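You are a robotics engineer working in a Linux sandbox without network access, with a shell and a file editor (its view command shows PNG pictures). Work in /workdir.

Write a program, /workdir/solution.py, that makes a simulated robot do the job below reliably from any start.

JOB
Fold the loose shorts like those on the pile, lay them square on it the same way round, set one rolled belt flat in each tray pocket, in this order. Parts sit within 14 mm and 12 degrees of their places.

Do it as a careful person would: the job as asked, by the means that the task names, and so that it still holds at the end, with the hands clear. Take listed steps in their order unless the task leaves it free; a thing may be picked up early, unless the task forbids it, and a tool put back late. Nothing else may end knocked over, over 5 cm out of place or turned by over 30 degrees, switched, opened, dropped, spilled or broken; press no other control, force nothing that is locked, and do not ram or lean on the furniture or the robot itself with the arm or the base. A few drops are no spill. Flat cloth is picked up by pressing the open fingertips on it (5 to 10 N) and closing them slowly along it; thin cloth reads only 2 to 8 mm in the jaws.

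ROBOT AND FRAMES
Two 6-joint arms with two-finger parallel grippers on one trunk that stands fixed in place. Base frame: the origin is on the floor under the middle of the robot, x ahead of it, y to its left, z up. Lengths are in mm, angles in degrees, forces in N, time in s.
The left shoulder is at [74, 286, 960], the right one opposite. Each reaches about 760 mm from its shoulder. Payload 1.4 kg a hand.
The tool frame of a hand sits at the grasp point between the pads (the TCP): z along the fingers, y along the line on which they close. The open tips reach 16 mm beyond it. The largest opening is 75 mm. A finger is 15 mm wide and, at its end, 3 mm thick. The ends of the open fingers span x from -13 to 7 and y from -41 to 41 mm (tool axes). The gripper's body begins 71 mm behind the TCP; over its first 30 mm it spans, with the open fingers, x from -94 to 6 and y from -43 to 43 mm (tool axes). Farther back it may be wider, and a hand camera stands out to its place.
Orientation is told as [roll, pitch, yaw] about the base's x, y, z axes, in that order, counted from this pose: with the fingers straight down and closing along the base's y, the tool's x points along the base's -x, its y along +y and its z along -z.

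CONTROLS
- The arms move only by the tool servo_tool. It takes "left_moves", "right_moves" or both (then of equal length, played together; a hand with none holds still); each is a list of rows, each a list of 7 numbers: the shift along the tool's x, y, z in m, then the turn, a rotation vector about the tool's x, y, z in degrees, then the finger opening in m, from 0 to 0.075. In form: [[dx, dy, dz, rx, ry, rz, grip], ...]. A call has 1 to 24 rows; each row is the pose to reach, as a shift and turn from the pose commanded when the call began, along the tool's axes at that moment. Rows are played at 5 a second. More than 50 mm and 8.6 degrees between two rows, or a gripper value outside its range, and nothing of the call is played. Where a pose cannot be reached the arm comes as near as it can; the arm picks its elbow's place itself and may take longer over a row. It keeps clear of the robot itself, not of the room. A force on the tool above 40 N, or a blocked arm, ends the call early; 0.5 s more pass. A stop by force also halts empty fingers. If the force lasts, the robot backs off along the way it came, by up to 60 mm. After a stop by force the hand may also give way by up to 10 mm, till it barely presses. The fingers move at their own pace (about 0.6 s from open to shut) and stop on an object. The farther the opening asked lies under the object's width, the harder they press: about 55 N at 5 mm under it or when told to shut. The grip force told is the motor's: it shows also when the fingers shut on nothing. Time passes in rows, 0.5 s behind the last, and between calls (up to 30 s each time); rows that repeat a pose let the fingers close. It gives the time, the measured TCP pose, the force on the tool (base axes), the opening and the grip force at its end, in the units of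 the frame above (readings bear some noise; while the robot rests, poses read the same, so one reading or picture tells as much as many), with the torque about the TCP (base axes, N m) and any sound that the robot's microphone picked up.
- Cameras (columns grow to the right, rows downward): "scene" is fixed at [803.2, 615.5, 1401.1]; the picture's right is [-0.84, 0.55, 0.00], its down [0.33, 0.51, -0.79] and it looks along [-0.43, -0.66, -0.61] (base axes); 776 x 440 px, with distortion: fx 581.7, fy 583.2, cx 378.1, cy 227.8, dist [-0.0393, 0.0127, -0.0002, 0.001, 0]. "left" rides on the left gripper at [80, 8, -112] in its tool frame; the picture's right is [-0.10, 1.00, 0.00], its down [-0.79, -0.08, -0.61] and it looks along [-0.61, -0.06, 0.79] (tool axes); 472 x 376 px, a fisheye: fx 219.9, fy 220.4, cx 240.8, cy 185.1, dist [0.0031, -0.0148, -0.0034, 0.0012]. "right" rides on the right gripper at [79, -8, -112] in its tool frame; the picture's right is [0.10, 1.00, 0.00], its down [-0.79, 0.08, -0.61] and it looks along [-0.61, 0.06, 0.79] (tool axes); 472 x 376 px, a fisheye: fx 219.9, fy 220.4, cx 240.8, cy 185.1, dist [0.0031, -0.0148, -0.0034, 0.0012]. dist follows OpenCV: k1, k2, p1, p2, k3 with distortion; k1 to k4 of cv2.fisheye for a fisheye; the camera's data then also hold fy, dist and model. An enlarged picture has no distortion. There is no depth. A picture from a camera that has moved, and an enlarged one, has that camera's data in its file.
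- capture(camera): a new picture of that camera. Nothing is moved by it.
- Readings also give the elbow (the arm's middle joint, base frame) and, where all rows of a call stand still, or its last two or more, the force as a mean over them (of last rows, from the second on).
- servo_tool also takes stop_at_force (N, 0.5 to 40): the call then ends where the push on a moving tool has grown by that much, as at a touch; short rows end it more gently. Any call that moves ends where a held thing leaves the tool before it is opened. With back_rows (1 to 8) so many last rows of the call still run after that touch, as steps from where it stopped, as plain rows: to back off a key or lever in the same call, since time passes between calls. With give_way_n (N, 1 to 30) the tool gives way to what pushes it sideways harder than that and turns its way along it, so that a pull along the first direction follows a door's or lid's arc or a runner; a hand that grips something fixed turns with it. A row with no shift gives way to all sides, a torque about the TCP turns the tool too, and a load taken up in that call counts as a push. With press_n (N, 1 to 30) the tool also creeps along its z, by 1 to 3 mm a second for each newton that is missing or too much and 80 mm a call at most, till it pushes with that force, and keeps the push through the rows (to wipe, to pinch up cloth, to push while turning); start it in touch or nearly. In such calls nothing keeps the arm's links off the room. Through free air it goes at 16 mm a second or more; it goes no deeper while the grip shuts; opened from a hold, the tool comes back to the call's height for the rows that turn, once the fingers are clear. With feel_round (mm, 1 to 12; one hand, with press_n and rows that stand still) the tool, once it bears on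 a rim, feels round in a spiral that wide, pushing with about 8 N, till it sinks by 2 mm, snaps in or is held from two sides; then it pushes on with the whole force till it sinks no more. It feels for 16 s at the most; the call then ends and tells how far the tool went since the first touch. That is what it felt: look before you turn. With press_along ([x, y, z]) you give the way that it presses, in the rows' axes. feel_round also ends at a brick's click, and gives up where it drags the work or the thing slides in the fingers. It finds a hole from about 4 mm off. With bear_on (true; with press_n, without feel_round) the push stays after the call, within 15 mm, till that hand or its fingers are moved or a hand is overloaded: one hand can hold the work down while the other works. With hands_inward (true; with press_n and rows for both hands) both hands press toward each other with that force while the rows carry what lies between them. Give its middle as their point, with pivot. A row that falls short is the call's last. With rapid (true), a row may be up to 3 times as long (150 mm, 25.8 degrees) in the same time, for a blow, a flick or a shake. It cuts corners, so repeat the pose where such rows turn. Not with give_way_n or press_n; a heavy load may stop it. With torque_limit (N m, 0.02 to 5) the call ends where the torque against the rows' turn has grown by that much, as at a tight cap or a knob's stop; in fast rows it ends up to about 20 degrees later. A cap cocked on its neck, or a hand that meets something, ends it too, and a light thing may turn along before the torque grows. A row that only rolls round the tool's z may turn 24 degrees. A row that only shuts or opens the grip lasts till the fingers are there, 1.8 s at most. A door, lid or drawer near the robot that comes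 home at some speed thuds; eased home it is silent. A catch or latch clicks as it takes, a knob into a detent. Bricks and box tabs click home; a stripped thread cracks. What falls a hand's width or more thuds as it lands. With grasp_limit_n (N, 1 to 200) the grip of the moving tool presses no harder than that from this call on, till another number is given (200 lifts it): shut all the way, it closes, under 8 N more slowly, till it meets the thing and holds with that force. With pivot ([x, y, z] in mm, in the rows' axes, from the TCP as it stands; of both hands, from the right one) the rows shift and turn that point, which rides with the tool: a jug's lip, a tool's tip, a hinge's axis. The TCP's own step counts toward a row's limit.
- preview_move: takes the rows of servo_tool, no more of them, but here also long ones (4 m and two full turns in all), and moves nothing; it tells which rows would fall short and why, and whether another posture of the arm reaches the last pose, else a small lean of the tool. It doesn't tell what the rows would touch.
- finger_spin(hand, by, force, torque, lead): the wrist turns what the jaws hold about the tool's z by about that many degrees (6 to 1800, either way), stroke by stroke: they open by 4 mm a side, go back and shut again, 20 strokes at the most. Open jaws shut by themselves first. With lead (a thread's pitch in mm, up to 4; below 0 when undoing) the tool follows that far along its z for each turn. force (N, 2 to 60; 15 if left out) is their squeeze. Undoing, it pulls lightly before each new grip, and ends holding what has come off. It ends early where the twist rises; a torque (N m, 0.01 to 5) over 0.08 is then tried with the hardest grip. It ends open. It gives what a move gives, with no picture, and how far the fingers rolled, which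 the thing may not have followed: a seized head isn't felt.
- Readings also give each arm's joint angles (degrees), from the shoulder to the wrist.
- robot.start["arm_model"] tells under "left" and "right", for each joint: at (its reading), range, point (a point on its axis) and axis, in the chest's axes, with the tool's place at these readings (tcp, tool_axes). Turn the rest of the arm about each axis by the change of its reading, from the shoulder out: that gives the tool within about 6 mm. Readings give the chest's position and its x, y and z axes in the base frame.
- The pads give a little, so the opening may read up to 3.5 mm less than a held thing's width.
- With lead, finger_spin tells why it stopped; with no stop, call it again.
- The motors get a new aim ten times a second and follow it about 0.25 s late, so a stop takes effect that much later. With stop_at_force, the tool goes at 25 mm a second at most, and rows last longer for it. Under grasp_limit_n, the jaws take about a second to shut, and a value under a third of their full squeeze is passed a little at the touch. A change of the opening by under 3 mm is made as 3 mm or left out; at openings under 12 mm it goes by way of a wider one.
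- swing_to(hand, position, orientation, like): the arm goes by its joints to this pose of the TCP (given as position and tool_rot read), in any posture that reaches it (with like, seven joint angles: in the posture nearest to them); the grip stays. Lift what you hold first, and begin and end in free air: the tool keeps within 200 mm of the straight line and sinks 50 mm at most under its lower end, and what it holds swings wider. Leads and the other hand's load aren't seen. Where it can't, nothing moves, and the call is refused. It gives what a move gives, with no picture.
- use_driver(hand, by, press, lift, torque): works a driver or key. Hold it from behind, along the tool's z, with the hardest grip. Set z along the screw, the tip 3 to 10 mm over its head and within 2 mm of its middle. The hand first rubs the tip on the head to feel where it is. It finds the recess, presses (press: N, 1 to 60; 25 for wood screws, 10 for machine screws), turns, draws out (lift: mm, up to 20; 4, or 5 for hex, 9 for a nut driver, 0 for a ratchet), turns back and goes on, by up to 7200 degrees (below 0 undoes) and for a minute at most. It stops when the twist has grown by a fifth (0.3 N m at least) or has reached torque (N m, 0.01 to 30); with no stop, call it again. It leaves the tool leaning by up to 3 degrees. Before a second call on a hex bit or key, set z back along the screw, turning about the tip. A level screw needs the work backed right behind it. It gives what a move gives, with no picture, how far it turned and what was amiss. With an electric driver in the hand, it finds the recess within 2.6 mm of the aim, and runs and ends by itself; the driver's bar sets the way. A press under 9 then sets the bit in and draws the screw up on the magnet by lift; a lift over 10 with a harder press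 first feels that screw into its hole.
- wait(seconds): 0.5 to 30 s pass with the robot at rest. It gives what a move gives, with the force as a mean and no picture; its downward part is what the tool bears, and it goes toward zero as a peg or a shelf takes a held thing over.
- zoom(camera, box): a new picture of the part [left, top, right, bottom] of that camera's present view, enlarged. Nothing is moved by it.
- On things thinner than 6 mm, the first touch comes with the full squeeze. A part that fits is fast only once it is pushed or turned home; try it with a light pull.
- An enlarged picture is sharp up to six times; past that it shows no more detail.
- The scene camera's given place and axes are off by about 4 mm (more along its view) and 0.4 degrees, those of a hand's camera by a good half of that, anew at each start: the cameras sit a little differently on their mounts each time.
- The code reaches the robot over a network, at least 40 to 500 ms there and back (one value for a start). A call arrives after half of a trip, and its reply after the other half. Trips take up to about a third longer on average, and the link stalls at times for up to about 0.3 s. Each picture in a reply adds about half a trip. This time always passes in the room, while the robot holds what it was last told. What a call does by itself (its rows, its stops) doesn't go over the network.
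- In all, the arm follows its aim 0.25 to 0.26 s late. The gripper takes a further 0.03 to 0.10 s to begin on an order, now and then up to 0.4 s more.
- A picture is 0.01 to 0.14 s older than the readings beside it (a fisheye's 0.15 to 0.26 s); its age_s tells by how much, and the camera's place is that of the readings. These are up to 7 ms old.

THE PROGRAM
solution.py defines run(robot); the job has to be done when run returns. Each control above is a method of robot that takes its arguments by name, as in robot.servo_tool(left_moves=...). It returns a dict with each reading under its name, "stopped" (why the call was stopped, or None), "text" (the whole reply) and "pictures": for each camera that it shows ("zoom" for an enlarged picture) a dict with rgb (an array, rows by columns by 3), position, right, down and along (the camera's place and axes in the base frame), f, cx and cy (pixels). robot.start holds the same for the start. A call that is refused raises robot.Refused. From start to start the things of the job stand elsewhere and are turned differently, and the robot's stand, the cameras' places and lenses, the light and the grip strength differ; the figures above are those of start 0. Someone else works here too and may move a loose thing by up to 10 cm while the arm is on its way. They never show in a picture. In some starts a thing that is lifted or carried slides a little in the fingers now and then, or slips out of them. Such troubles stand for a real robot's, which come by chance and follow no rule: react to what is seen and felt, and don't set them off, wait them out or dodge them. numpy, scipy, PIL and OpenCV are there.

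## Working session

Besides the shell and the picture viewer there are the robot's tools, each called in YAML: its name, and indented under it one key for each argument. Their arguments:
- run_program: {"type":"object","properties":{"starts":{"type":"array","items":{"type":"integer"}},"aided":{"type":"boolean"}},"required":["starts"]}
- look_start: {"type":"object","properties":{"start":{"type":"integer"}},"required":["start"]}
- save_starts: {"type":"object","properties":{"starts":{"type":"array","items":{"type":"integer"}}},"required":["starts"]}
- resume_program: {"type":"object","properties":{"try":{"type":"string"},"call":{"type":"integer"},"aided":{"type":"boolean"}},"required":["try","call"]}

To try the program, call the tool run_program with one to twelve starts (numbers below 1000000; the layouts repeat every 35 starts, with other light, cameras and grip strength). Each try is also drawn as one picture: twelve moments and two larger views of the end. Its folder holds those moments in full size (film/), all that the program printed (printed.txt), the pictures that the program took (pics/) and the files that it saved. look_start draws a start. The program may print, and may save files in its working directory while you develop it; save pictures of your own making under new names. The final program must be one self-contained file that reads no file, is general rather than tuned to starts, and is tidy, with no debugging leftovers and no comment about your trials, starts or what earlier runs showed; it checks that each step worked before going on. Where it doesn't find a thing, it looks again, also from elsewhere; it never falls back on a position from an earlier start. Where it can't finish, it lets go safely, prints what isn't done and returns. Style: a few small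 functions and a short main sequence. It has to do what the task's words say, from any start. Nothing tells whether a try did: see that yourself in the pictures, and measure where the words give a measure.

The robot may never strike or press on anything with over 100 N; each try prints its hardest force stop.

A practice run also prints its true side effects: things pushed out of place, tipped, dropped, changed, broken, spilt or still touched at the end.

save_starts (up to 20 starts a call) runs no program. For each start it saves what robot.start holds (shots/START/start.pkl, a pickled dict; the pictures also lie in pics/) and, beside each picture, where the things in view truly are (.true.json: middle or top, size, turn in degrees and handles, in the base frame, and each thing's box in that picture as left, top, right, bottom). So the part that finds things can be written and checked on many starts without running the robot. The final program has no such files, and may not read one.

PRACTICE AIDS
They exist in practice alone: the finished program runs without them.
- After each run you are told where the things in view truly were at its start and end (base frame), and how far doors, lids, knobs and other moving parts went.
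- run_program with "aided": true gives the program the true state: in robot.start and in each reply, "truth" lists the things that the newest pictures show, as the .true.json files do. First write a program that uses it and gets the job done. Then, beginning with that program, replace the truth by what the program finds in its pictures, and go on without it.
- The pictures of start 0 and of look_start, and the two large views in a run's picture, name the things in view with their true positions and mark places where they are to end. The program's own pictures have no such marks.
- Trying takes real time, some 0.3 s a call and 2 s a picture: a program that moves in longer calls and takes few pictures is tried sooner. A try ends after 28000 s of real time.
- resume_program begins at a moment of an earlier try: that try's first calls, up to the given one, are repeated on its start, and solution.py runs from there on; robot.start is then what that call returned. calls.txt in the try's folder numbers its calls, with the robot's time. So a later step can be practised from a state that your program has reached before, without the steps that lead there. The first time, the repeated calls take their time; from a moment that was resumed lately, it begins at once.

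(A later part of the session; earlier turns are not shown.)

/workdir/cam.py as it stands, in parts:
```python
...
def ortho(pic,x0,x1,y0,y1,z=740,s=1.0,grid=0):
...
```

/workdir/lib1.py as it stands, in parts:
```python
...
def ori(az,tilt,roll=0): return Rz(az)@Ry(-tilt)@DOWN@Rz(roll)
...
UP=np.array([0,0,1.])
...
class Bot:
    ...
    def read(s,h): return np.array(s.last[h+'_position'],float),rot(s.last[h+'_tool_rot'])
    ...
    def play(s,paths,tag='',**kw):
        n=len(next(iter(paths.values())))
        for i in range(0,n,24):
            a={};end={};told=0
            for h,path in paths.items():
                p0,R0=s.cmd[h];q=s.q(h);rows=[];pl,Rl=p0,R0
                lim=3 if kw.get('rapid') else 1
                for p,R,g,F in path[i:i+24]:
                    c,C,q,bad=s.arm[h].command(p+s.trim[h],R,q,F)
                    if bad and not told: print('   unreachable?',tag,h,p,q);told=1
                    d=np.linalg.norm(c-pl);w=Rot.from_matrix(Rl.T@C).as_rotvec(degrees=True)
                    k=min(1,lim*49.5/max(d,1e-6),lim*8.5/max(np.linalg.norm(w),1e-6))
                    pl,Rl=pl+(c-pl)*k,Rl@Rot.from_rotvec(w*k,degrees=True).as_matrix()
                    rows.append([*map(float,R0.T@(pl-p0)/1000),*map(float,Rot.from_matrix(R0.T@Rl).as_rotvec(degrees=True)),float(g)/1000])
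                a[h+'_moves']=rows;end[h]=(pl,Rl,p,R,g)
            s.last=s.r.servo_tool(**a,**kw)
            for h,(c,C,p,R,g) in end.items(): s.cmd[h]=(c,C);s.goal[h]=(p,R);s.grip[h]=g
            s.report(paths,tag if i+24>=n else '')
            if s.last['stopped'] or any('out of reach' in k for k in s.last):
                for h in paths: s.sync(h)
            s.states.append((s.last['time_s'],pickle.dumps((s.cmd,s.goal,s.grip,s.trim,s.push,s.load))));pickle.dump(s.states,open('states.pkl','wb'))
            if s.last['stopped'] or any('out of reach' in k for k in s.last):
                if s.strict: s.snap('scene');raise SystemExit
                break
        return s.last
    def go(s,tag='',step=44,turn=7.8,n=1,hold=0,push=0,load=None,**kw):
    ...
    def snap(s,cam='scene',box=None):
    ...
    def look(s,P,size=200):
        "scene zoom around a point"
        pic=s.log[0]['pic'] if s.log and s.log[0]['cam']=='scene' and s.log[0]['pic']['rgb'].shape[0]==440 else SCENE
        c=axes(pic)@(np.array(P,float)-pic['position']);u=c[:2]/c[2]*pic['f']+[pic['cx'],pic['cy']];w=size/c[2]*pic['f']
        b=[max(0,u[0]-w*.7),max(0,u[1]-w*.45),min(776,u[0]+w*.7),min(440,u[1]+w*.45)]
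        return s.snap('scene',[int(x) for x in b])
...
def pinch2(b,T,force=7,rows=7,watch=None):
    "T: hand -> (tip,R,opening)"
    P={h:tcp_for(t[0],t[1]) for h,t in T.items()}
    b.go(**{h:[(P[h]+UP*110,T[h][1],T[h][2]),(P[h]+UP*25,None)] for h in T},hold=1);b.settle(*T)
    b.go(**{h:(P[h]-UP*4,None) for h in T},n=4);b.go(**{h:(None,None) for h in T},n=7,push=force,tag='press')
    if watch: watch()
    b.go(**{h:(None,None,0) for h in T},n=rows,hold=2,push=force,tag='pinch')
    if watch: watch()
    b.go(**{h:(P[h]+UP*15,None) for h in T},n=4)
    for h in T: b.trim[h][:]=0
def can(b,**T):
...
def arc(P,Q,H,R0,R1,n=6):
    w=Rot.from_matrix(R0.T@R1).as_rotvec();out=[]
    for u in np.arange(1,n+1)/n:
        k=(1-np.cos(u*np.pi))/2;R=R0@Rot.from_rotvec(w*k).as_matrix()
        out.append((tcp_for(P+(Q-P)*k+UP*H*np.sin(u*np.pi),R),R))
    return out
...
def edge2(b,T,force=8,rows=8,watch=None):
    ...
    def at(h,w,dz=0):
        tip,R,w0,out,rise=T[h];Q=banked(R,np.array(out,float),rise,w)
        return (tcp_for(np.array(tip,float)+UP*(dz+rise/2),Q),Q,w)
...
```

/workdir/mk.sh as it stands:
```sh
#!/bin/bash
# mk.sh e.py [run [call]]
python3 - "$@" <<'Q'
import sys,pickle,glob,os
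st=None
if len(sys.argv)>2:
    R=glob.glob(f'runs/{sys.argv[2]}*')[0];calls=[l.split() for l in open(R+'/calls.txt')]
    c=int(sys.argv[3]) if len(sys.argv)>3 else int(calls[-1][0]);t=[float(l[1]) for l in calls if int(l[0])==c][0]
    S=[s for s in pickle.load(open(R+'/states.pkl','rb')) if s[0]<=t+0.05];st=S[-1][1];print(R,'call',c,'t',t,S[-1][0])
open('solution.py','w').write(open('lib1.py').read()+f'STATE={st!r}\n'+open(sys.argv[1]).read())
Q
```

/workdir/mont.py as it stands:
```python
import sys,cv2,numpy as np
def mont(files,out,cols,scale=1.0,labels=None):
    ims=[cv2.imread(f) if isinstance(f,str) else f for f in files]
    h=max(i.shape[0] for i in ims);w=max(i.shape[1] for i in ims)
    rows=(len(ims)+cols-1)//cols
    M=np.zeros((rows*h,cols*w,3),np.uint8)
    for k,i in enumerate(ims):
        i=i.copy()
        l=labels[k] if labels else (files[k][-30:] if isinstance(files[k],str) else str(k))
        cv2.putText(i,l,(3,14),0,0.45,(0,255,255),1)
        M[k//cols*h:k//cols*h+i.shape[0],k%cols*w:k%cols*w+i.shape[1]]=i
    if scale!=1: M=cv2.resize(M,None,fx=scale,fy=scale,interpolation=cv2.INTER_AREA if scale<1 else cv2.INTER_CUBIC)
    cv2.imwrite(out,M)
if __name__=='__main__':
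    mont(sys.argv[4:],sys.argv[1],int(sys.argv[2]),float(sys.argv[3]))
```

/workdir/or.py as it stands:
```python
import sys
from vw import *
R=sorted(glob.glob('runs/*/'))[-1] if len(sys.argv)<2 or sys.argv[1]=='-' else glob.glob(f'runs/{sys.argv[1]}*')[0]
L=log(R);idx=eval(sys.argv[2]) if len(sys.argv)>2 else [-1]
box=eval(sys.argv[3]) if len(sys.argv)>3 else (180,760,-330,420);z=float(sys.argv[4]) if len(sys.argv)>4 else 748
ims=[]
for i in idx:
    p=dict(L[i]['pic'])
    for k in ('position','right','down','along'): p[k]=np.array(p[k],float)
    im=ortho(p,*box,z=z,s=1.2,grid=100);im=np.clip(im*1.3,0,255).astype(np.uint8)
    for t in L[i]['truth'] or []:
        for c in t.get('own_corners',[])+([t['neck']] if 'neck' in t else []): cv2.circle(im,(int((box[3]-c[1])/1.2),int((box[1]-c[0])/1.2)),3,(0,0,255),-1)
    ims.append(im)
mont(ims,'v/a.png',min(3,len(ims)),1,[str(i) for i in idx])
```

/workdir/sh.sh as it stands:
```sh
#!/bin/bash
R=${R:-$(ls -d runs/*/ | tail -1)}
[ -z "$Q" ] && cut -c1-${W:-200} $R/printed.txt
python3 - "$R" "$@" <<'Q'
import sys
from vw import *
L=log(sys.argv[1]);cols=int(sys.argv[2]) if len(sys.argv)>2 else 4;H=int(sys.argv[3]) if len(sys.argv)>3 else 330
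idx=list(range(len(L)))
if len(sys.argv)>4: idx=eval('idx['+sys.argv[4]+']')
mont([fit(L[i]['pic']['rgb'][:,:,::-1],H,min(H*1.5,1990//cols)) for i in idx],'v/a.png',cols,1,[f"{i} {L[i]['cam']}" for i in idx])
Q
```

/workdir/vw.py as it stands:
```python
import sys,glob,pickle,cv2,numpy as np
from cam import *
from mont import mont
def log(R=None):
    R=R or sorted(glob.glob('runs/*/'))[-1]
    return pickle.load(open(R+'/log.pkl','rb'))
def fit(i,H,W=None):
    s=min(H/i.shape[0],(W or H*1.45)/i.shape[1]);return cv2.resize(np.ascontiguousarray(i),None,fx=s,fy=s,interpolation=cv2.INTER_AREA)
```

View /workdir/v/a.png

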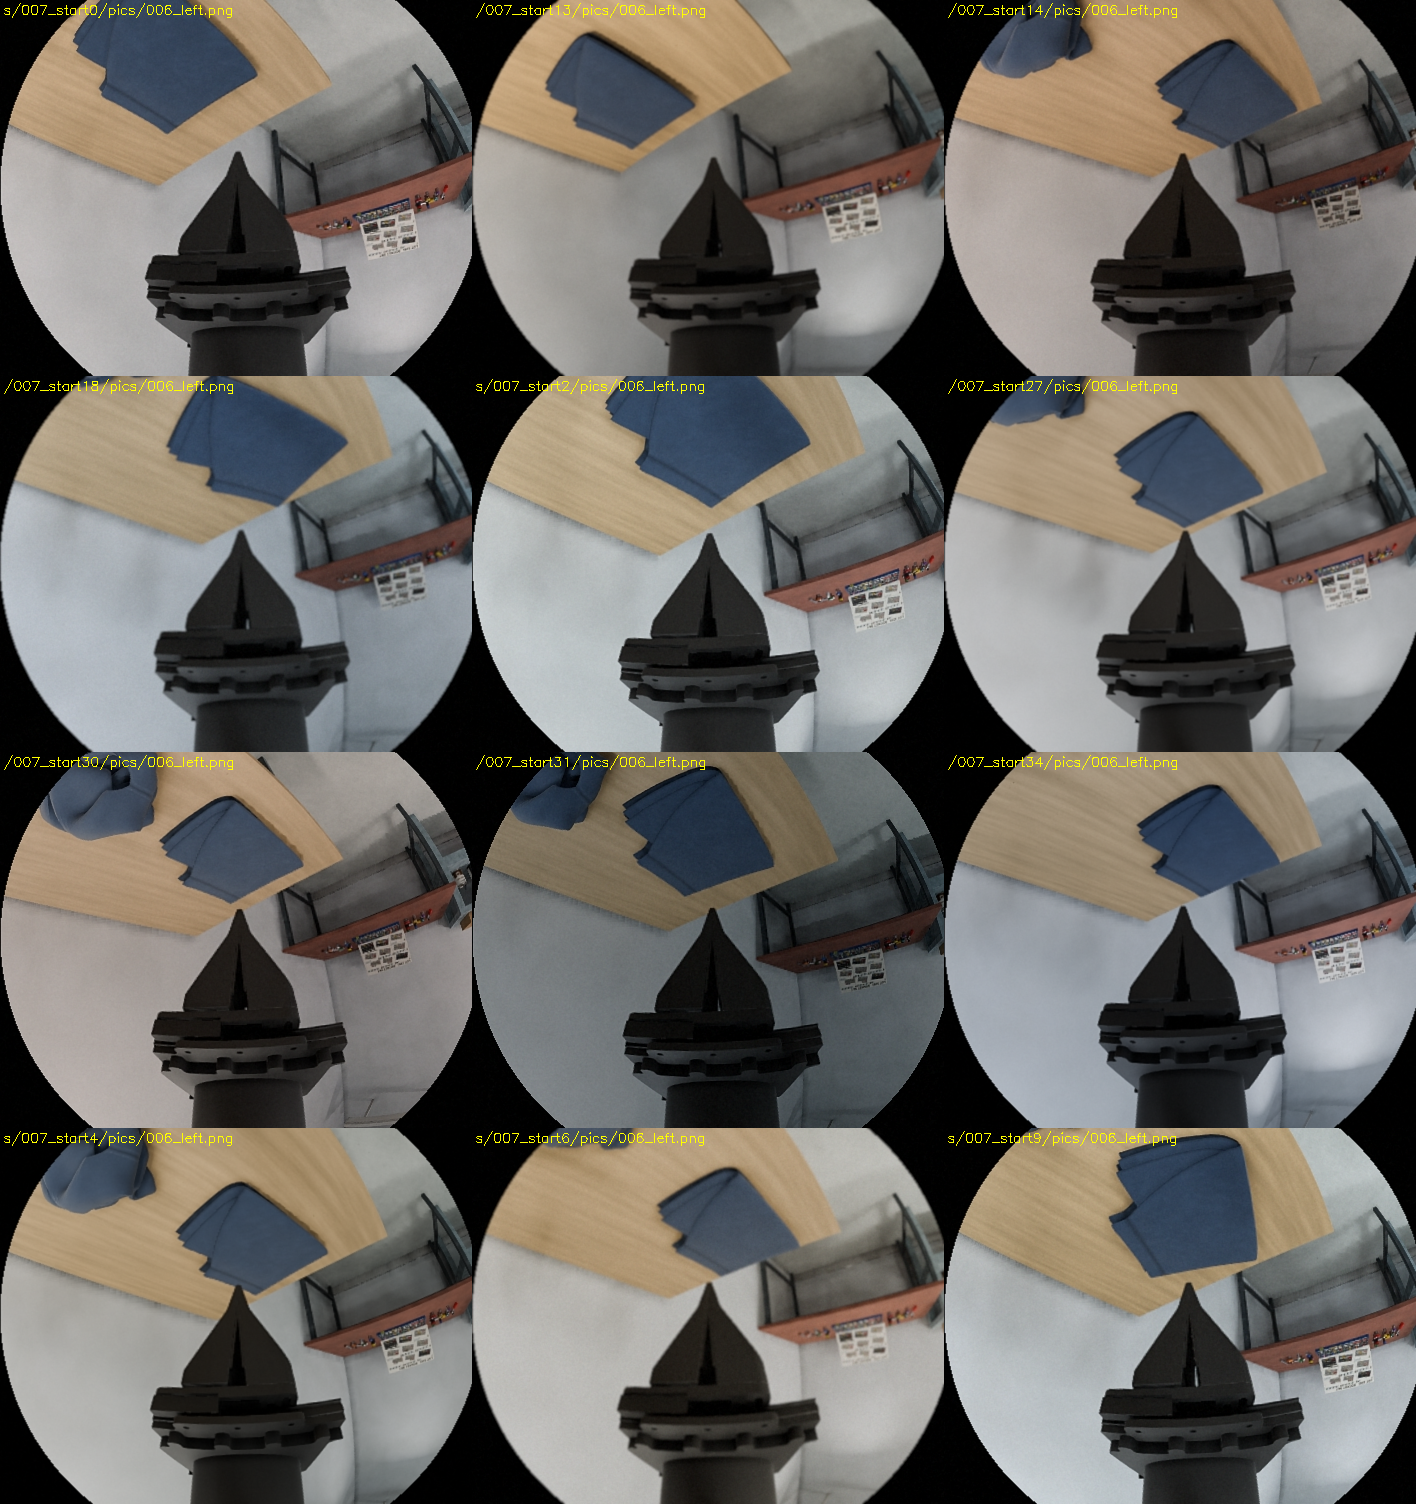

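```bash
cd /workdir; cat > e30.py <<'E'
def run(robot):
    b=Bot(robot)
    S=np.array([408,236,741.]);Q=np.array([408,-283,748.])
    R=ori(-12,14)
    edge2(b,dict(left=(S,R,40,[0,1,0],5)),watch=None)
    b.look(S,200)
    path=arc(S+UP*15,Q,190,R,ori(-50,52),8)
    b.go(left=path[:4],step=30,load=1,tag='half');b.look([450,0,740],600)
    b.go(left=path[4:],step=30,load=0,hold=1,tag='over');b.look([450,0,740],600)
    b.go(left=(None,None,25),n=1,hold=1)
    b.go(left=[(path[-1][0]+[-10,10,80],None),([400,330,1000],ori(0,15))])
    b.look([450,-20,740],600)
E
./mk.sh e30.py 044
```

```text
runs/044_start5 call 35 t 75.6 75.2
```

resume_program:
  try: "044_start5"
  call: 35
  aided: true

```text
start 5: the program ran to its end; ended at 90 s after 8 calls; force stops 0; side effects: work shorts is still touched; picture: runs/045_start5/film.png
truly, at the start (base frame, mm): blue work shorts middle [489.0, 44.0, 773.0], its own corners (two of the hem, then the upper outer ends) [[443.0, 60.0, 741.0], [441.0, -54.0, 741.0], [548.0, -76.0, 747.0], [583.0, 44.0, 742.0]], the middle of its top edge [511.0, -30.0, 741.0], 18% lying open; orange tray middle [680.0, -356.0, 751.0], turned -85.0 degrees; rolled belt middle [352.0, -369.0, 758.0], turned -151.0 degrees; rolled belt middle [323.0, -481.0, 758.0], turned -66.0 degrees; rolled belt middle [530.0, -169.0, 758.0], turned -95.0 degrees; rolled belt middle [359.0, -256.0, 758.0], turned -165.0 degrees; clip body middle [320.0, -560.0, 759.0], turned -86.0 degrees; clip body middle [405.0, -564.0, 759.0], turned -97.0 degrees; clip body middle [490.0, -568.0, 759.0], turned -81.0 degrees; lot tag middle [565.0, -560.0, 759.0], turned -82.0 degrees
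truly, at the end (base frame, mm): blue work shorts middle [460.0, -14.0, 744.0], its own corners (two of the hem, then the upper outer ends) [[233.0, 267.0, 756.0], [230.0, -302.0, 755.0], [688.0, -201.0, 756.0], [687.0, 160.0, 748.0]], the middle of its top edge [679.0, -16.0, 742.0], 92% lying open; orange tray middle [680.0, -356.0, 751.0], turned -85.0 degrees; rolled belt middle [352.0, -369.0, 758.0], turned -151.0 degrees; rolled belt middle [323.0, -481.0, 758.0], turned -66.0 degrees; rolled belt middle [519.0, -452.0, 758.0], turned -128.0 degrees; rolled belt middle [428.0, -453.0, 758.0], turned 165.0 degrees; folded work shorts middle [523.0, 420.0, 748.0], turned -95.0 degrees; folded work shorts middle [532.0, 429.0, 764.0], turned -93.0 degrees; clip body middle [320.0, -560.0, 759.0], turned -86.0 degrees; clip body middle [405.0, -564.0, 759.0], turned -97.0 degrees; clip body middle [490.0, -568.0, 759.0], turned -81.0 degrees; lot tag middle [565.0, -560.0, 759.0], turned -82.0 degrees
press t=85.3 l p=[402.3 240.8 755.9] e=[-2.4  2.1 -3.7] re=[0.5 0.6 0.2] F=[-1.4, -0.2, 5.8] w=40.0 q=[  7  30 119  14  82  -4]
pinch t=88.9 l p=[401.5 239.4 755.7] e=[-3.1  0.7 -3.9] re=[ 0.5  0.7 -0.1] F=[3.6, -0.5, -0.7] w=4.7 q=[  7  30 119  14  82  -4]
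   !! stopped in row 7 (left hand): the held thing left the tool; the commanded pose is now the measured one ['stopped in row 7 (left hand): the held thing left the tool; the commanded pose is now the measured one']
   T [[233, 267, 756], [230, -302, 755], [688, -201, 756], [687, 160, 748]] neck [679.0, -16.0, 742.0] open 0.92 top 766.0
```

```bash
cd /workdir; python3 mont.py v/a.png 2 1 runs/045*/film/1[01]*.png runs/045*/film/0[89]*.png; cat runs/045*/calls.txt | tail -9 | cut -c1-150
```

```text
35 75.6 s zoom
36 78.0 s servo_tool
37 79.3 s servo_tool
38 80.5 s servo_tool
39 81.8 s servo_tool
40 83.3 s servo_tool
41 85.3 s servo_tool
42 88.9 s servo_tool
43 89.2 s capture
```

View /workdir/v/a.png

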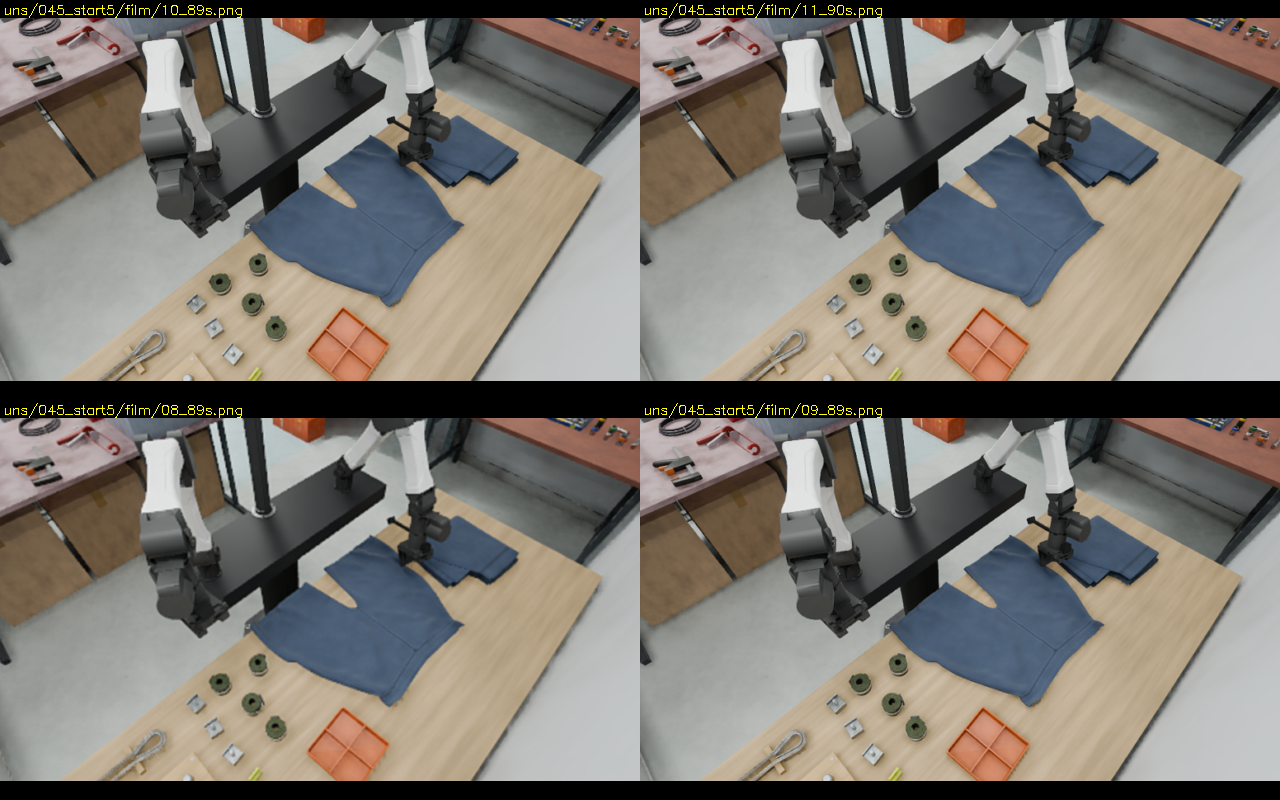

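```bash
cd /workdir; python3 - <<'E'
s=open('lib1.py').read()
s=s.replace("""                if s.strict: s.snap('scene');raise SystemExit""","""                if s.strict and 'left the tool' not in str(s.last['stopped']): s.snap('scene');raise SystemExit""")
s=s.replace("""    b.go(**{h:(None,None,0) for h in T},n=rows,hold=2,push=force,tag='pinch')
    if watch: watch()
    b.go(**{h:at(h""","""    b.go(**{h:(None,None,0) for h in T},n=rows,hold=2,push=force,tag='pinch')
    if b.last['stopped']: b.go(**{h:(None,None,0) for h in T},hold=2,push=force/2,tag='again')
    if watch: watch()
    b.go(**{h:at(h""")
open('lib1.py','w').write(s)
E
sed -i 's/S=np.array(\[408,236,741.\])/S=np.array([408,229,741.])/; s/(S,R,40,/(S,R,50,/; s/408,-283/408,-275/' e30.py; ./mk.sh e30.py 044
```

```text
runs/044_start5 call 35 t 75.6 75.2
```

resume_program:
  try: "044_start5"
  call: 35
  aided: true

```text
start 5: the program ran to its end; ended at 108 s after 14 calls; force stops 0; side effects: none; picture: runs/046_start5/film.png
truly, at the start (base frame, mm): blue work shorts middle [489.0, 44.0, 773.0], its own corners (two of the hem, then the upper outer ends) [[443.0, 60.0, 741.0], [441.0, -54.0, 741.0], [548.0, -76.0, 747.0], [583.0, 44.0, 742.0]], the middle of its top edge [511.0, -30.0, 741.0], 18% lying open; orange tray middle [680.0, -356.0, 751.0], turned -85.0 degrees; rolled belt middle [352.0, -369.0, 758.0], turned -151.0 degrees; rolled belt middle [323.0, -481.0, 758.0], turned -66.0 degrees; rolled belt middle [530.0, -169.0, 758.0], turned -95.0 degrees; rolled belt middle [359.0, -256.0, 758.0], turned -165.0 degrees; clip body middle [320.0, -560.0, 759.0], turned -86.0 degrees; clip body middle [405.0, -564.0, 759.0], turned -97.0 degrees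; clip body middle [490.0, -568.0, 759.0], turned -81.0 degrees; lot tag middle [565.0, -560.0, 759.0], turned -82.0 degrees
truly, at the end (base frame, mm): blue work shorts middle [468.0, -146.0, 750.0], its own corners (two of the hem, then the upper outer ends) [[464.0, -127.0, 768.0], [233.0, -310.0, 755.0], [689.0, -200.0, 756.0], [509.0, -37.0, 769.0]], the middle of its top edge [675.0, -26.0, 762.0], 45% lying open; orange tray middle [680.0, -356.0, 751.0], turned -85.0 degrees; rolled belt middle [352.0, -369.0, 758.0], turned -151.0 degrees; rolled belt middle [323.0, -481.0, 758.0], turned -66.0 degrees; rolled belt middle [519.0, -452.0, 758.0], turned -128.0 degrees; rolled belt middle [428.0, -453.0, 758.0], turned 165.0 degrees; clip body middle [320.0, -560.0, 759.0], turned -86.0 degrees; folded work shorts middle [532.0, 429.0, 764.0], turned -93.0 degrees; clip body middle [405.0, -564.0, 759.0], turned -97.0 degrees; folded work shorts middle [523.0, 420.0, 748.0], turned -95.0 degrees; clip body middle [490.0, -568.0, 759.0], turned -81.0 degrees; lot tag middle [565.0, -560.0, 759.0], turned -82.0 degrees
press t=82.8 l p=[402.2 232.3 755.6] e=[-2.4  1.  -4. ] re=[ 0.4 -0.2  0.4] F=[-3.0, 0.0, 8.3] w=49.7 q=[  9  30 120  12  84  -2]
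pinch t=91.4 l p=[401.2 232.6 754.4] e=[-3.3  1.3 -5.2] re=[ 0.5 -0.1  0.1] F=[0.5, -0.3, 6.3] w=6.5 q=[  9  30 120  12  84  -2]
raise t=93.1 l p=[400.7 231.1 772.8] e=[-3.8 -0.2 -6.8] re=[-0.1  0.3  0. ] F=[3.2, -1.7, -0.9] w=3.1 q=[  9  27 119  16  83  -2]
   T [[236, 271, 755], [230, -302, 755], [688, -200, 756], [686, 163, 748]] neck [679.0, -16.0, 742.0] open 0.92 top 777.0
half t=97.1 l p=[400.4 -14.9 958.2] e=[-0.5  3.   1.2] re=[0.  0.1 0.7] F=[-3.9, 4.6, -2.2] w=3.1 q=[43 19 88 36 94 11]
   T [[430, 48, 809], [230, -302, 755], [688, -199, 756], [537, 95, 750]] neck [677.0, -13.0, 741.0] open 0.58 top 963.0
over t=101.5 l p=[ 408.  -264.2  766.9] e=[8.1 1.1 6.7] re=[-0.3 -0.6  1.3] F=[-2.9, 7.8, 3.9] w=3.1 q=[60 68 58 -1 99  6]
   T [[462, -128, 770], [233, -310, 756], [689, -200, 756], [509, -38, 769]] neck [675.0, -27.0, 763.0] open 0.45 top 789.0
   T [[464, -127, 768], [233, -310, 755], [689, -200, 756], [509, -37, 769]] neck [675.0, -26.0, 762.0] open 0.45 top 790.0
```

```bash
cd /workdir; Q=1 ./sh.sh 2 480
```

```text
(no output)
```

View /workdir/v/a.png

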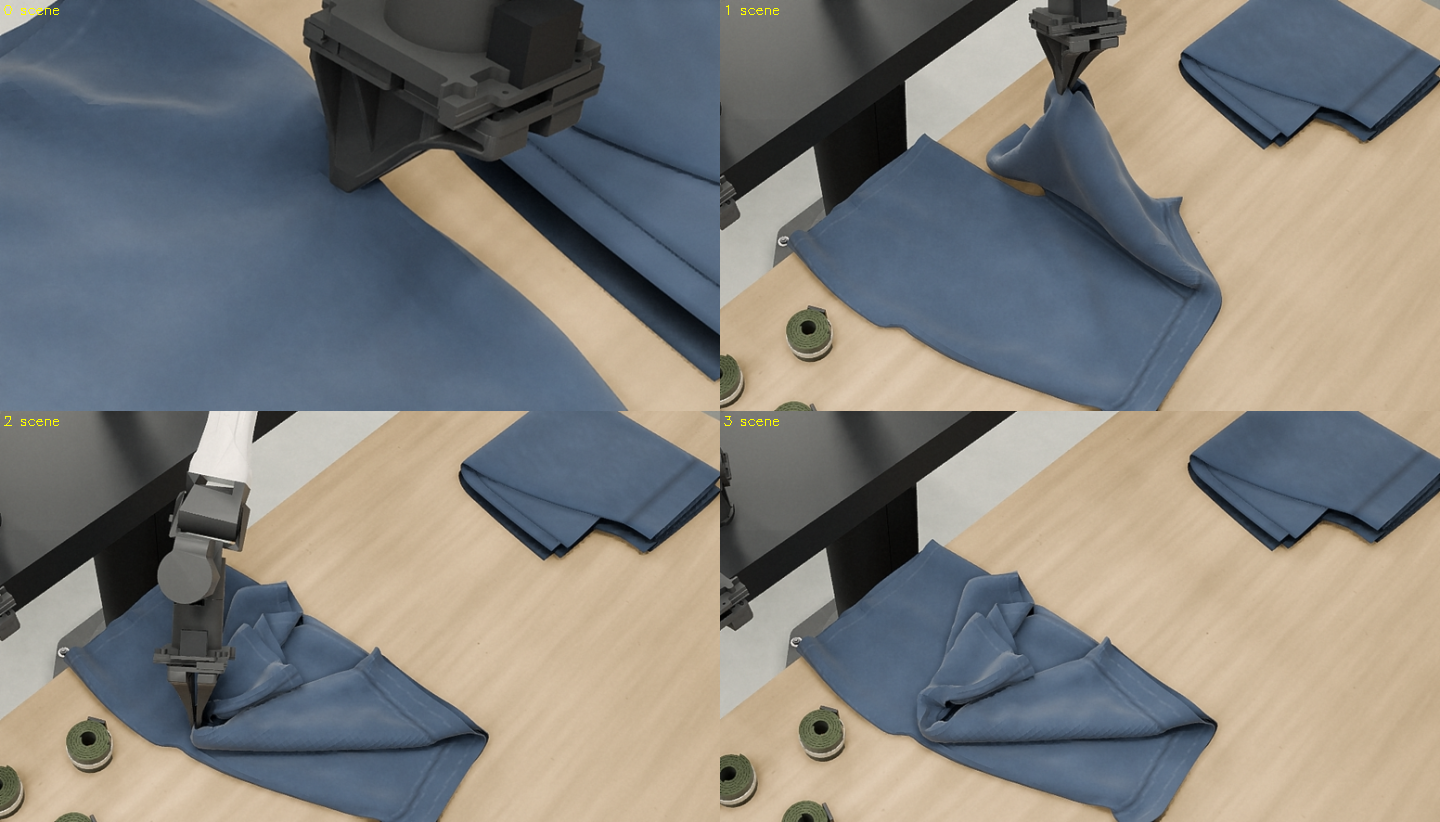

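```bash
cd /workdir; python3 or.py - [3] "(180,760,-380,200)"
```

```text
(no output)
```

View /workdir/v/a.png

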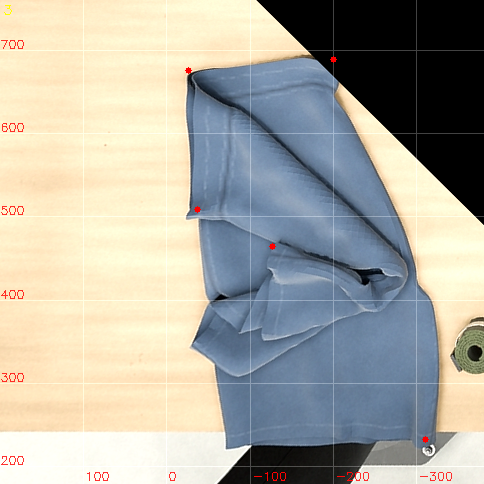

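```bash
cd /workdir; python3 - <<'E'
from vw import *
ims=[];lab=[]
for r in ('040','041','042'):
    L=log(glob.glob(f'runs/{r}*')[0])
    for i,l in enumerate(L):
        if l['cam']=='scene': ims.append(fit(l['pic']['rgb'][:,:,::-1],300,450));lab.append(f'{r} {i}')
mont(ims,'v/a.png',4,1,lab)
E
```

```text
(no output)
```

View /workdir/v/a.png

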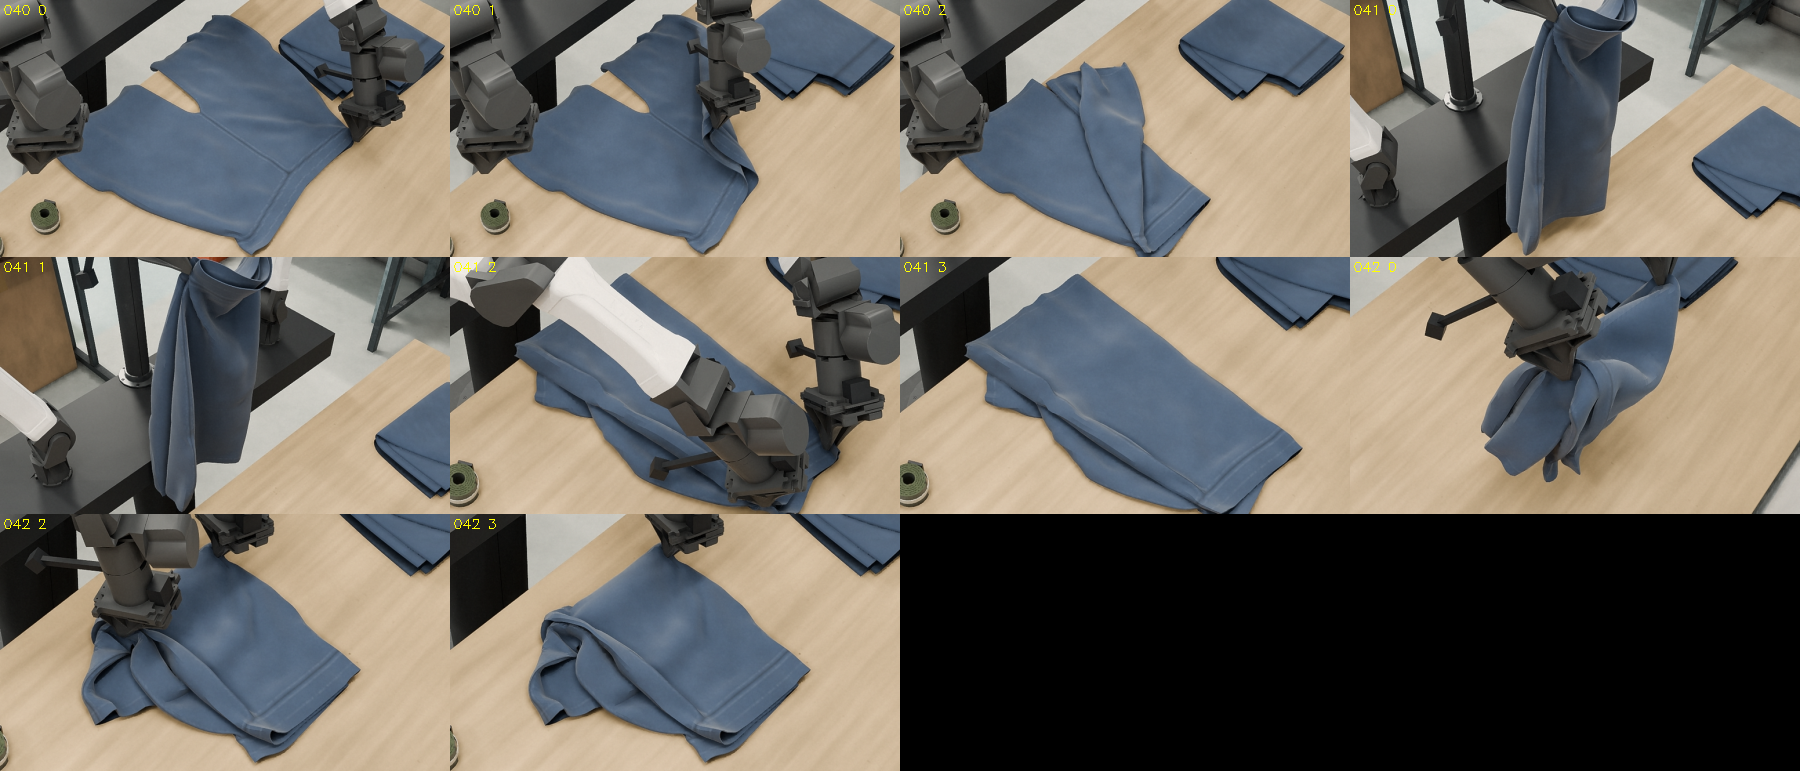

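```bash
cd /workdir; cat > e31.py <<'E'
def run(robot):
    b=Bot(robot)
    G=np.array([278,258,741.]);Q=np.array([278,-300,752.])
    b.go(left=([300,560,1050],ori(40,15)),right=([330,-100,950],ori(40,20),40))
    R=ori(72,33)
    pinch2(b,dict(right=(G,R,36)))
    b.look(G,200)
    path=arc(G+UP*15,Q,170,R,ori(72,25),8)
    b.go(right=path[:4],step=30,load=1,tag='half');b.look([450,0,740],600)
    b.go(right=path[4:],step=30,load=0,hold=1,tag='over');b.look([450,0,740],600)
    b.go(right=(None,None,25),n=1,hold=1)
    b.go(right=[(path[-1][0]+[0,-25,80],None),([300,-450,1000],ori(0,15))])
    b.look([450,-20,740],600)
E
./mk.sh e31.py 044
```

```text
runs/044_start5 call 35 t 75.6 75.2
```

resume_program:
  try: "044_start5"
  call: 35
  aided: true

```text
start 5: the program ran to its end; ended at 108 s after 15 calls; force stops 0; side effects: none; picture: runs/047_start5/film.png
truly, at the start (base frame, mm): blue work shorts middle [489.0, 44.0, 773.0], its own corners (two of the hem, then the upper outer ends) [[443.0, 60.0, 741.0], [441.0, -54.0, 741.0], [548.0, -76.0, 747.0], [583.0, 44.0, 742.0]], the middle of its top edge [511.0, -30.0, 741.0], 18% lying open; orange tray middle [680.0, -356.0, 751.0], turned -85.0 degrees; rolled belt middle [352.0, -369.0, 758.0], turned -151.0 degrees; rolled belt middle [323.0, -481.0, 758.0], turned -66.0 degrees; rolled belt middle [530.0, -169.0, 758.0], turned -95.0 degrees; rolled belt middle [359.0, -256.0, 758.0], turned -165.0 degrees; clip body middle [320.0, -560.0, 759.0], turned -86.0 degrees; clip body middle [405.0, -564.0, 759.0], turned -97.0 degrees; clip body middle [490.0, -568.0, 759.0], turned -81.0 degrees; lot tag middle [565.0, -560.0, 759.0], turned -82.0 degrees
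truly, at the end (base frame, mm): blue work shorts middle [438.0, -131.0, 749.0], its own corners (two of the hem, then the upper outer ends) [[247.0, -280.0, 747.0], [229.0, -319.0, 754.0], [689.0, -195.0, 758.0], [513.0, 46.0, 748.0]], the middle of its top edge [668.0, -11.0, 746.0], 52% lying open; orange tray middle [680.0, -356.0, 751.0], turned -85.0 degrees; rolled belt middle [352.0, -369.0, 758.0], turned -151.0 degrees; rolled belt middle [323.0, -481.0, 758.0], turned -66.0 degrees; rolled belt middle [519.0, -452.0, 758.0], turned -128.0 degrees; rolled belt middle [428.0, -453.0, 758.0], turned 165.0 degrees; clip body middle [320.0, -560.0, 759.0], turned -86.0 degrees; clip body middle [405.0, -564.0, 759.0], turned -97.0 degrees; clip body middle [490.0, -568.0, 759.0], turned -81.0 degrees; folded work shorts middle [532.0, 429.0, 764.0], turned -93.0 degrees; lot tag middle [565.0, -560.0, 759.0], turned -82.0 degrees; folded work shorts middle [523.0, 420.0, 748.0], turned -95.0 degrees
press t=87.5 r p=[274.9 255.7 761.7] e=[-0.4  6.   9.6] re=[ 1.5 -0.4 -0.2] F=[-0.5, -0.7, 9.6] w=34.8 q=[68 65 57 23 89  0]
pinch t=91.5 r p=[274.8 256.4 761.7] e=[-0.5  6.7  9.6] re=[ 1.9 -0.3  0.2] F=[0.7, 1.0, 8.8] w=1.8 q=[68 65 57 22 89 -1]
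   T [[243, 251, 761], [230, -302, 755], [688, -200, 756], [685, 163, 748]] neck [679.0, -16.0, 742.0] open 0.93 top 766.0
half t=97.4 r p=[276.  -21.  941.8] e=[0.4 7.3 2.3] re=[ 1.2 -0.8  0.1] F=[3.8, 3.5, 0.7] w=1.8 q=[ 49   3 111  38  80 -18]
   T [[245, -28, 903], [230, -302, 755], [689, -196, 757], [599, 155, 748]] neck [677.0, -12.0, 742.0] open 0.7 top 934.0
over t=101.7 r p=[ 276.  -299.9  771.1] e=[0.1 6.5 3.4] re=[ 0.9 -1.2  0.5] F=[2.0, 1.8, -0.1] w=1.8 q=[ -8   9 149  17  65 -78]
   T [[251, -289, 746], [229, -324, 752], [689, -195, 758], [513, 46, 749]] neck [668.0, -11.0, 747.0] open 0.52 top 783.0
   T [[247, -280, 747], [229, -319, 754], [689, -195, 758], [513, 46, 748]] neck [668.0, -11.0, 746.0] open 0.52 top 783.0
```

```bash
cd /workdir; Q=1 ./sh.sh 2 440
```

```text
(no output)
```

View /workdir/v/a.png

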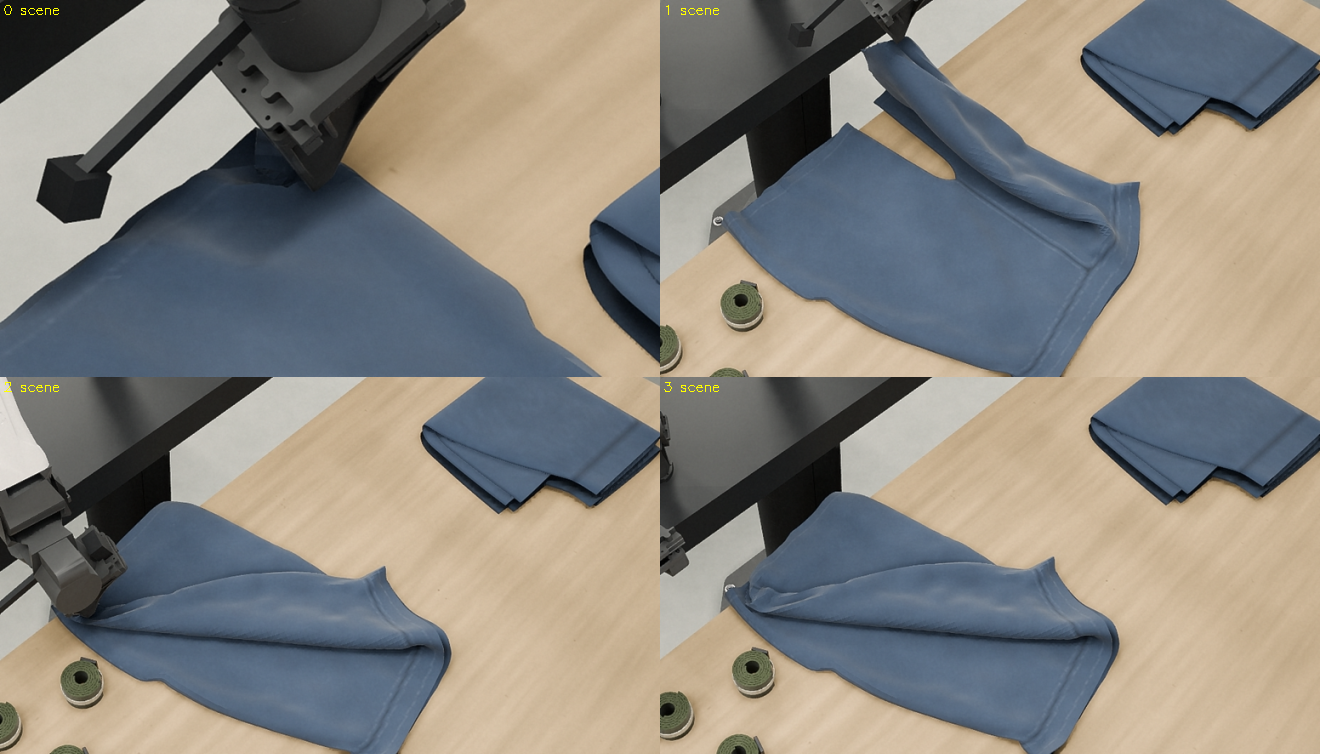

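```bash
cd /workdir; cat > e32.py <<'E'
def run(robot):
    b=Bot(robot)
    G=np.array([516,30,741.]);Q=np.array([680,-190,756.])
    R=ori(37,25)
    pinch2(b,dict(right=(G,R,40)))
    b.look(G,200)
    path=arc(G+UP*15,Q,110,R,ori(20,40),6)
    b.go(right=path[:3],step=25,load=1,tag='half');b.look([450,-100,740],450)
    b.go(right=path[3:],step=25,load=0,hold=1,tag='over');b.look([450,-100,740],450)
    b.go(right=(None,None,25),n=1,hold=1)
    b.go(right=[(path[-1][0]+[0,-15,80],None),([300,-450,1000],ori(0,15))])
    b.look([450,-100,740],500)
E
./mk.sh e32.py 047
```

```text
runs/047_start5 call 50 t 107.3 107.0
```

resume_program:
  try: "047_start5"
  call: 50
  aided: true

```text
start 5: the program ran to its end; ended at 141 s after 15 calls; force stops 0; side effects: none; picture: runs/048_start5/film.png
truly, at the start (base frame, mm): blue work shorts middle [489.0, 44.0, 773.0], its own corners (two of the hem, then the upper outer ends) [[443.0, 60.0, 741.0], [441.0, -54.0, 741.0], [548.0, -76.0, 747.0], [583.0, 44.0, 742.0]], the middle of its top edge [511.0, -30.0, 741.0], 18% lying open; orange tray middle [680.0, -356.0, 751.0], turned -85.0 degrees; rolled belt middle [352.0, -369.0, 758.0], turned -151.0 degrees; rolled belt middle [323.0, -481.0, 758.0], turned -66.0 degrees; rolled belt middle [530.0, -169.0, 758.0], turned -95.0 degrees; rolled belt middle [359.0, -256.0, 758.0], turned -165.0 degrees; clip body middle [320.0, -560.0, 759.0], turned -86.0 degrees; clip body middle [405.0, -564.0, 759.0], turned -97.0 degrees; clip body middle [490.0, -568.0, 759.0], turned -81.0 degrees; lot tag middle [565.0, -560.0, 759.0], turned -82.0 degrees
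truly, at the end (base frame, mm): blue work shorts middle [456.0, -151.0, 747.0], its own corners (two of the hem, then the upper outer ends) [[250.0, -280.0, 747.0], [229.0, -319.0, 755.0], [690.0, -199.0, 753.0], [680.0, -174.0, 761.0]], the middle of its top edge [672.0, -14.0, 744.0], 49% lying open; orange tray middle [680.0, -356.0, 751.0], turned -85.0 degrees; rolled belt middle [352.0, -369.0, 758.0], turned -151.0 degrees; rolled belt middle [323.0, -481.0, 758.0], turned -66.0 degrees; rolled belt middle [519.0, -452.0, 758.0], turned -128.0 degrees; rolled belt middle [428.0, -453.0, 758.0], turned 165.0 degrees; clip body middle [320.0, -560.0, 759.0], turned -86.0 degrees; clip body middle [405.0, -564.0, 759.0], turned -97.0 degrees; clip body middle [490.0, -568.0, 759.0], turned -81.0 degrees; folded work shorts middle [532.0, 429.0, 764.0], turned -93.0 degrees; lot tag middle [565.0, -560.0, 759.0], turned -82.0 degrees; folded work shorts middle [523.0, 420.0, 748.0], turned -95.0 degrees
press t=118.0 r p=[513.6  25.8 759.1] e=[ 3.  -0.1  6.3] re=[ 0.6 -0.5  0.1] F=[0.2, 0.8, 10.0] w=39.8 q=[35 64 58 32 90  0]
pinch t=125.5 r p=[517.3  22.4 759.2] e=[ 6.7 -3.5  6.4] re=[ 0.2 -1.1 -0.1] F=[-2.4, -1.8, 8.2] w=5.2 q=[35 64 58 32 91  0]
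   T [[248, -280, 747], [229, -319, 754], [689, -195, 758], [525, 32, 753]] neck [668.0, -11.0, 747.0] open 0.52 top 781.0
half t=130.8 r p=[587.  -79.1 884.5] e=[-3.4  4.9  3.4] re=[0.3 0.3 0.1] F=[7.6, 3.0, -0.7] w=2.9 q=[22 53 52 43 88 -3]
   T [[248, -280, 747], [229, -319, 755], [689, -195, 758], [600, -70, 877]] neck [669.0, -11.0, 741.0] open 0.5 top 894.0
over t=134.4 r p=[ 662.6 -184.7  769.2] e=[-7.7  8.8 -1. ] re=[0.6 1.1 0.9] F=[-12.4, -0.9, 1.8] w=2.9 q=[ 9 66 55 19 83 -6]
   T [[250, -280, 747], [229, -319, 755], [690, -199, 753], [677, -176, 765]] neck [672.0, -15.0, 746.0] open 0.48 top 783.0
   T [[250, -280, 747], [229, -319, 755], [690, -199, 753], [680, -174, 761]] neck [672.0, -14.0, 744.0] open 0.49 top 779.0
```

```bash
cd /workdir; Q=1 ./sh.sh 2 440
```

```text
(no output)
```

View /workdir/v/a.png

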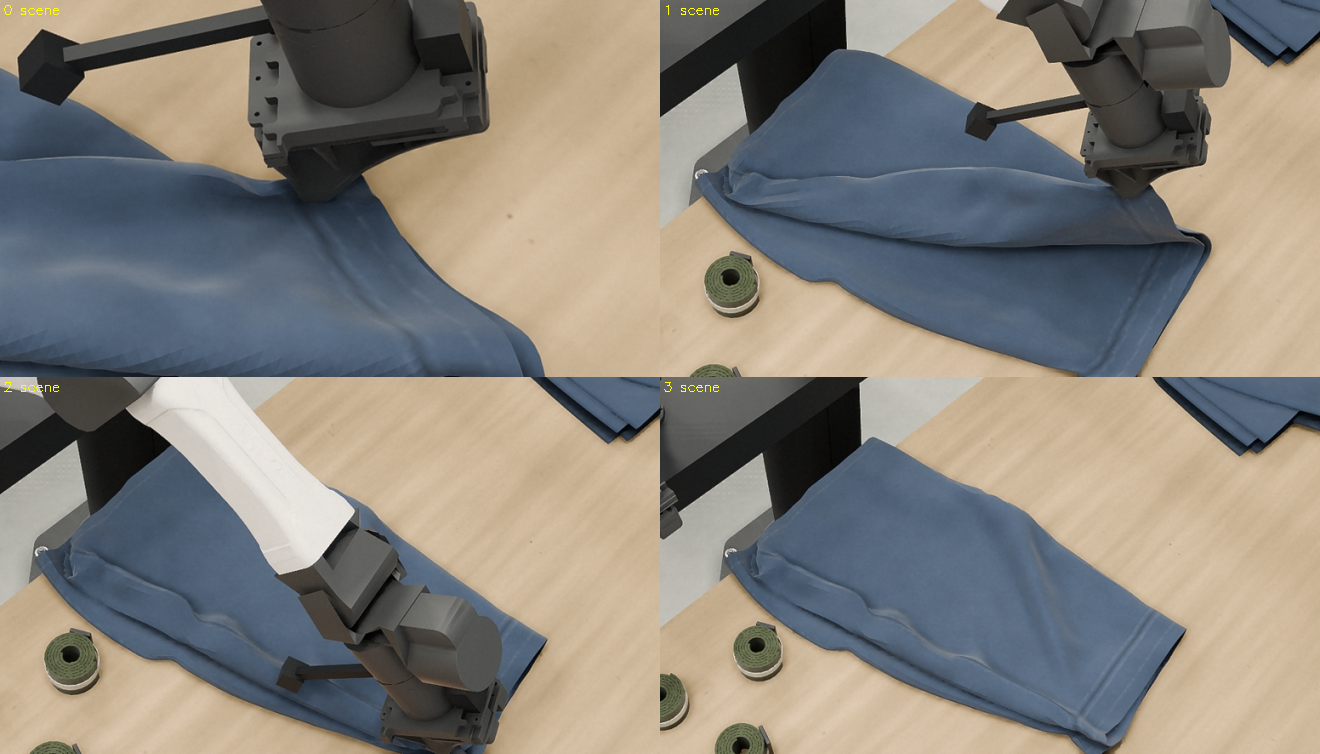

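```bash
cd /workdir; cat > or2.py <<'E'
import sys
from vw import *
# or2.py run:idx ... box
items=[a for a in sys.argv[1:] if ':' in a];rest=[a for a in sys.argv[1:] if ':' not in a]
box=eval(rest[0]) if rest else (180,760,-380,340);z=float(rest[1]) if len(rest)>1 else 748;s=float(rest[2]) if len(rest)>2 else 1.0
ims=[]
for it in items:
    r,i=it.split(':');L=log(sorted(glob.glob('runs/*/'))[-1] if r=='' else glob.glob(f'runs/{r}*')[0]);i=int(i)
    p=dict(L[i]['pic'])
    for k in ('position','right','down','along'): p[k]=np.array(p[k],float)
    im=ortho(p,*box,z=z,s=s,grid=100);im=np.clip(im*1.3,0,255).astype(np.uint8)
    for t in L[i]['truth'] or []:
        for c in t.get('own_corners',[])+([t['neck']] if 'neck' in t else []): cv2.circle(im,(int((box[3]-c[1])/s),int((box[1]-c[0])/s)),3,(0,0,255),-1)
    ims.append(im)
mont(ims,'v/a.png',min(3,len(ims)),1,items)
E
python3 or2.py 044:0 048:3
```

```text
(no output)
```

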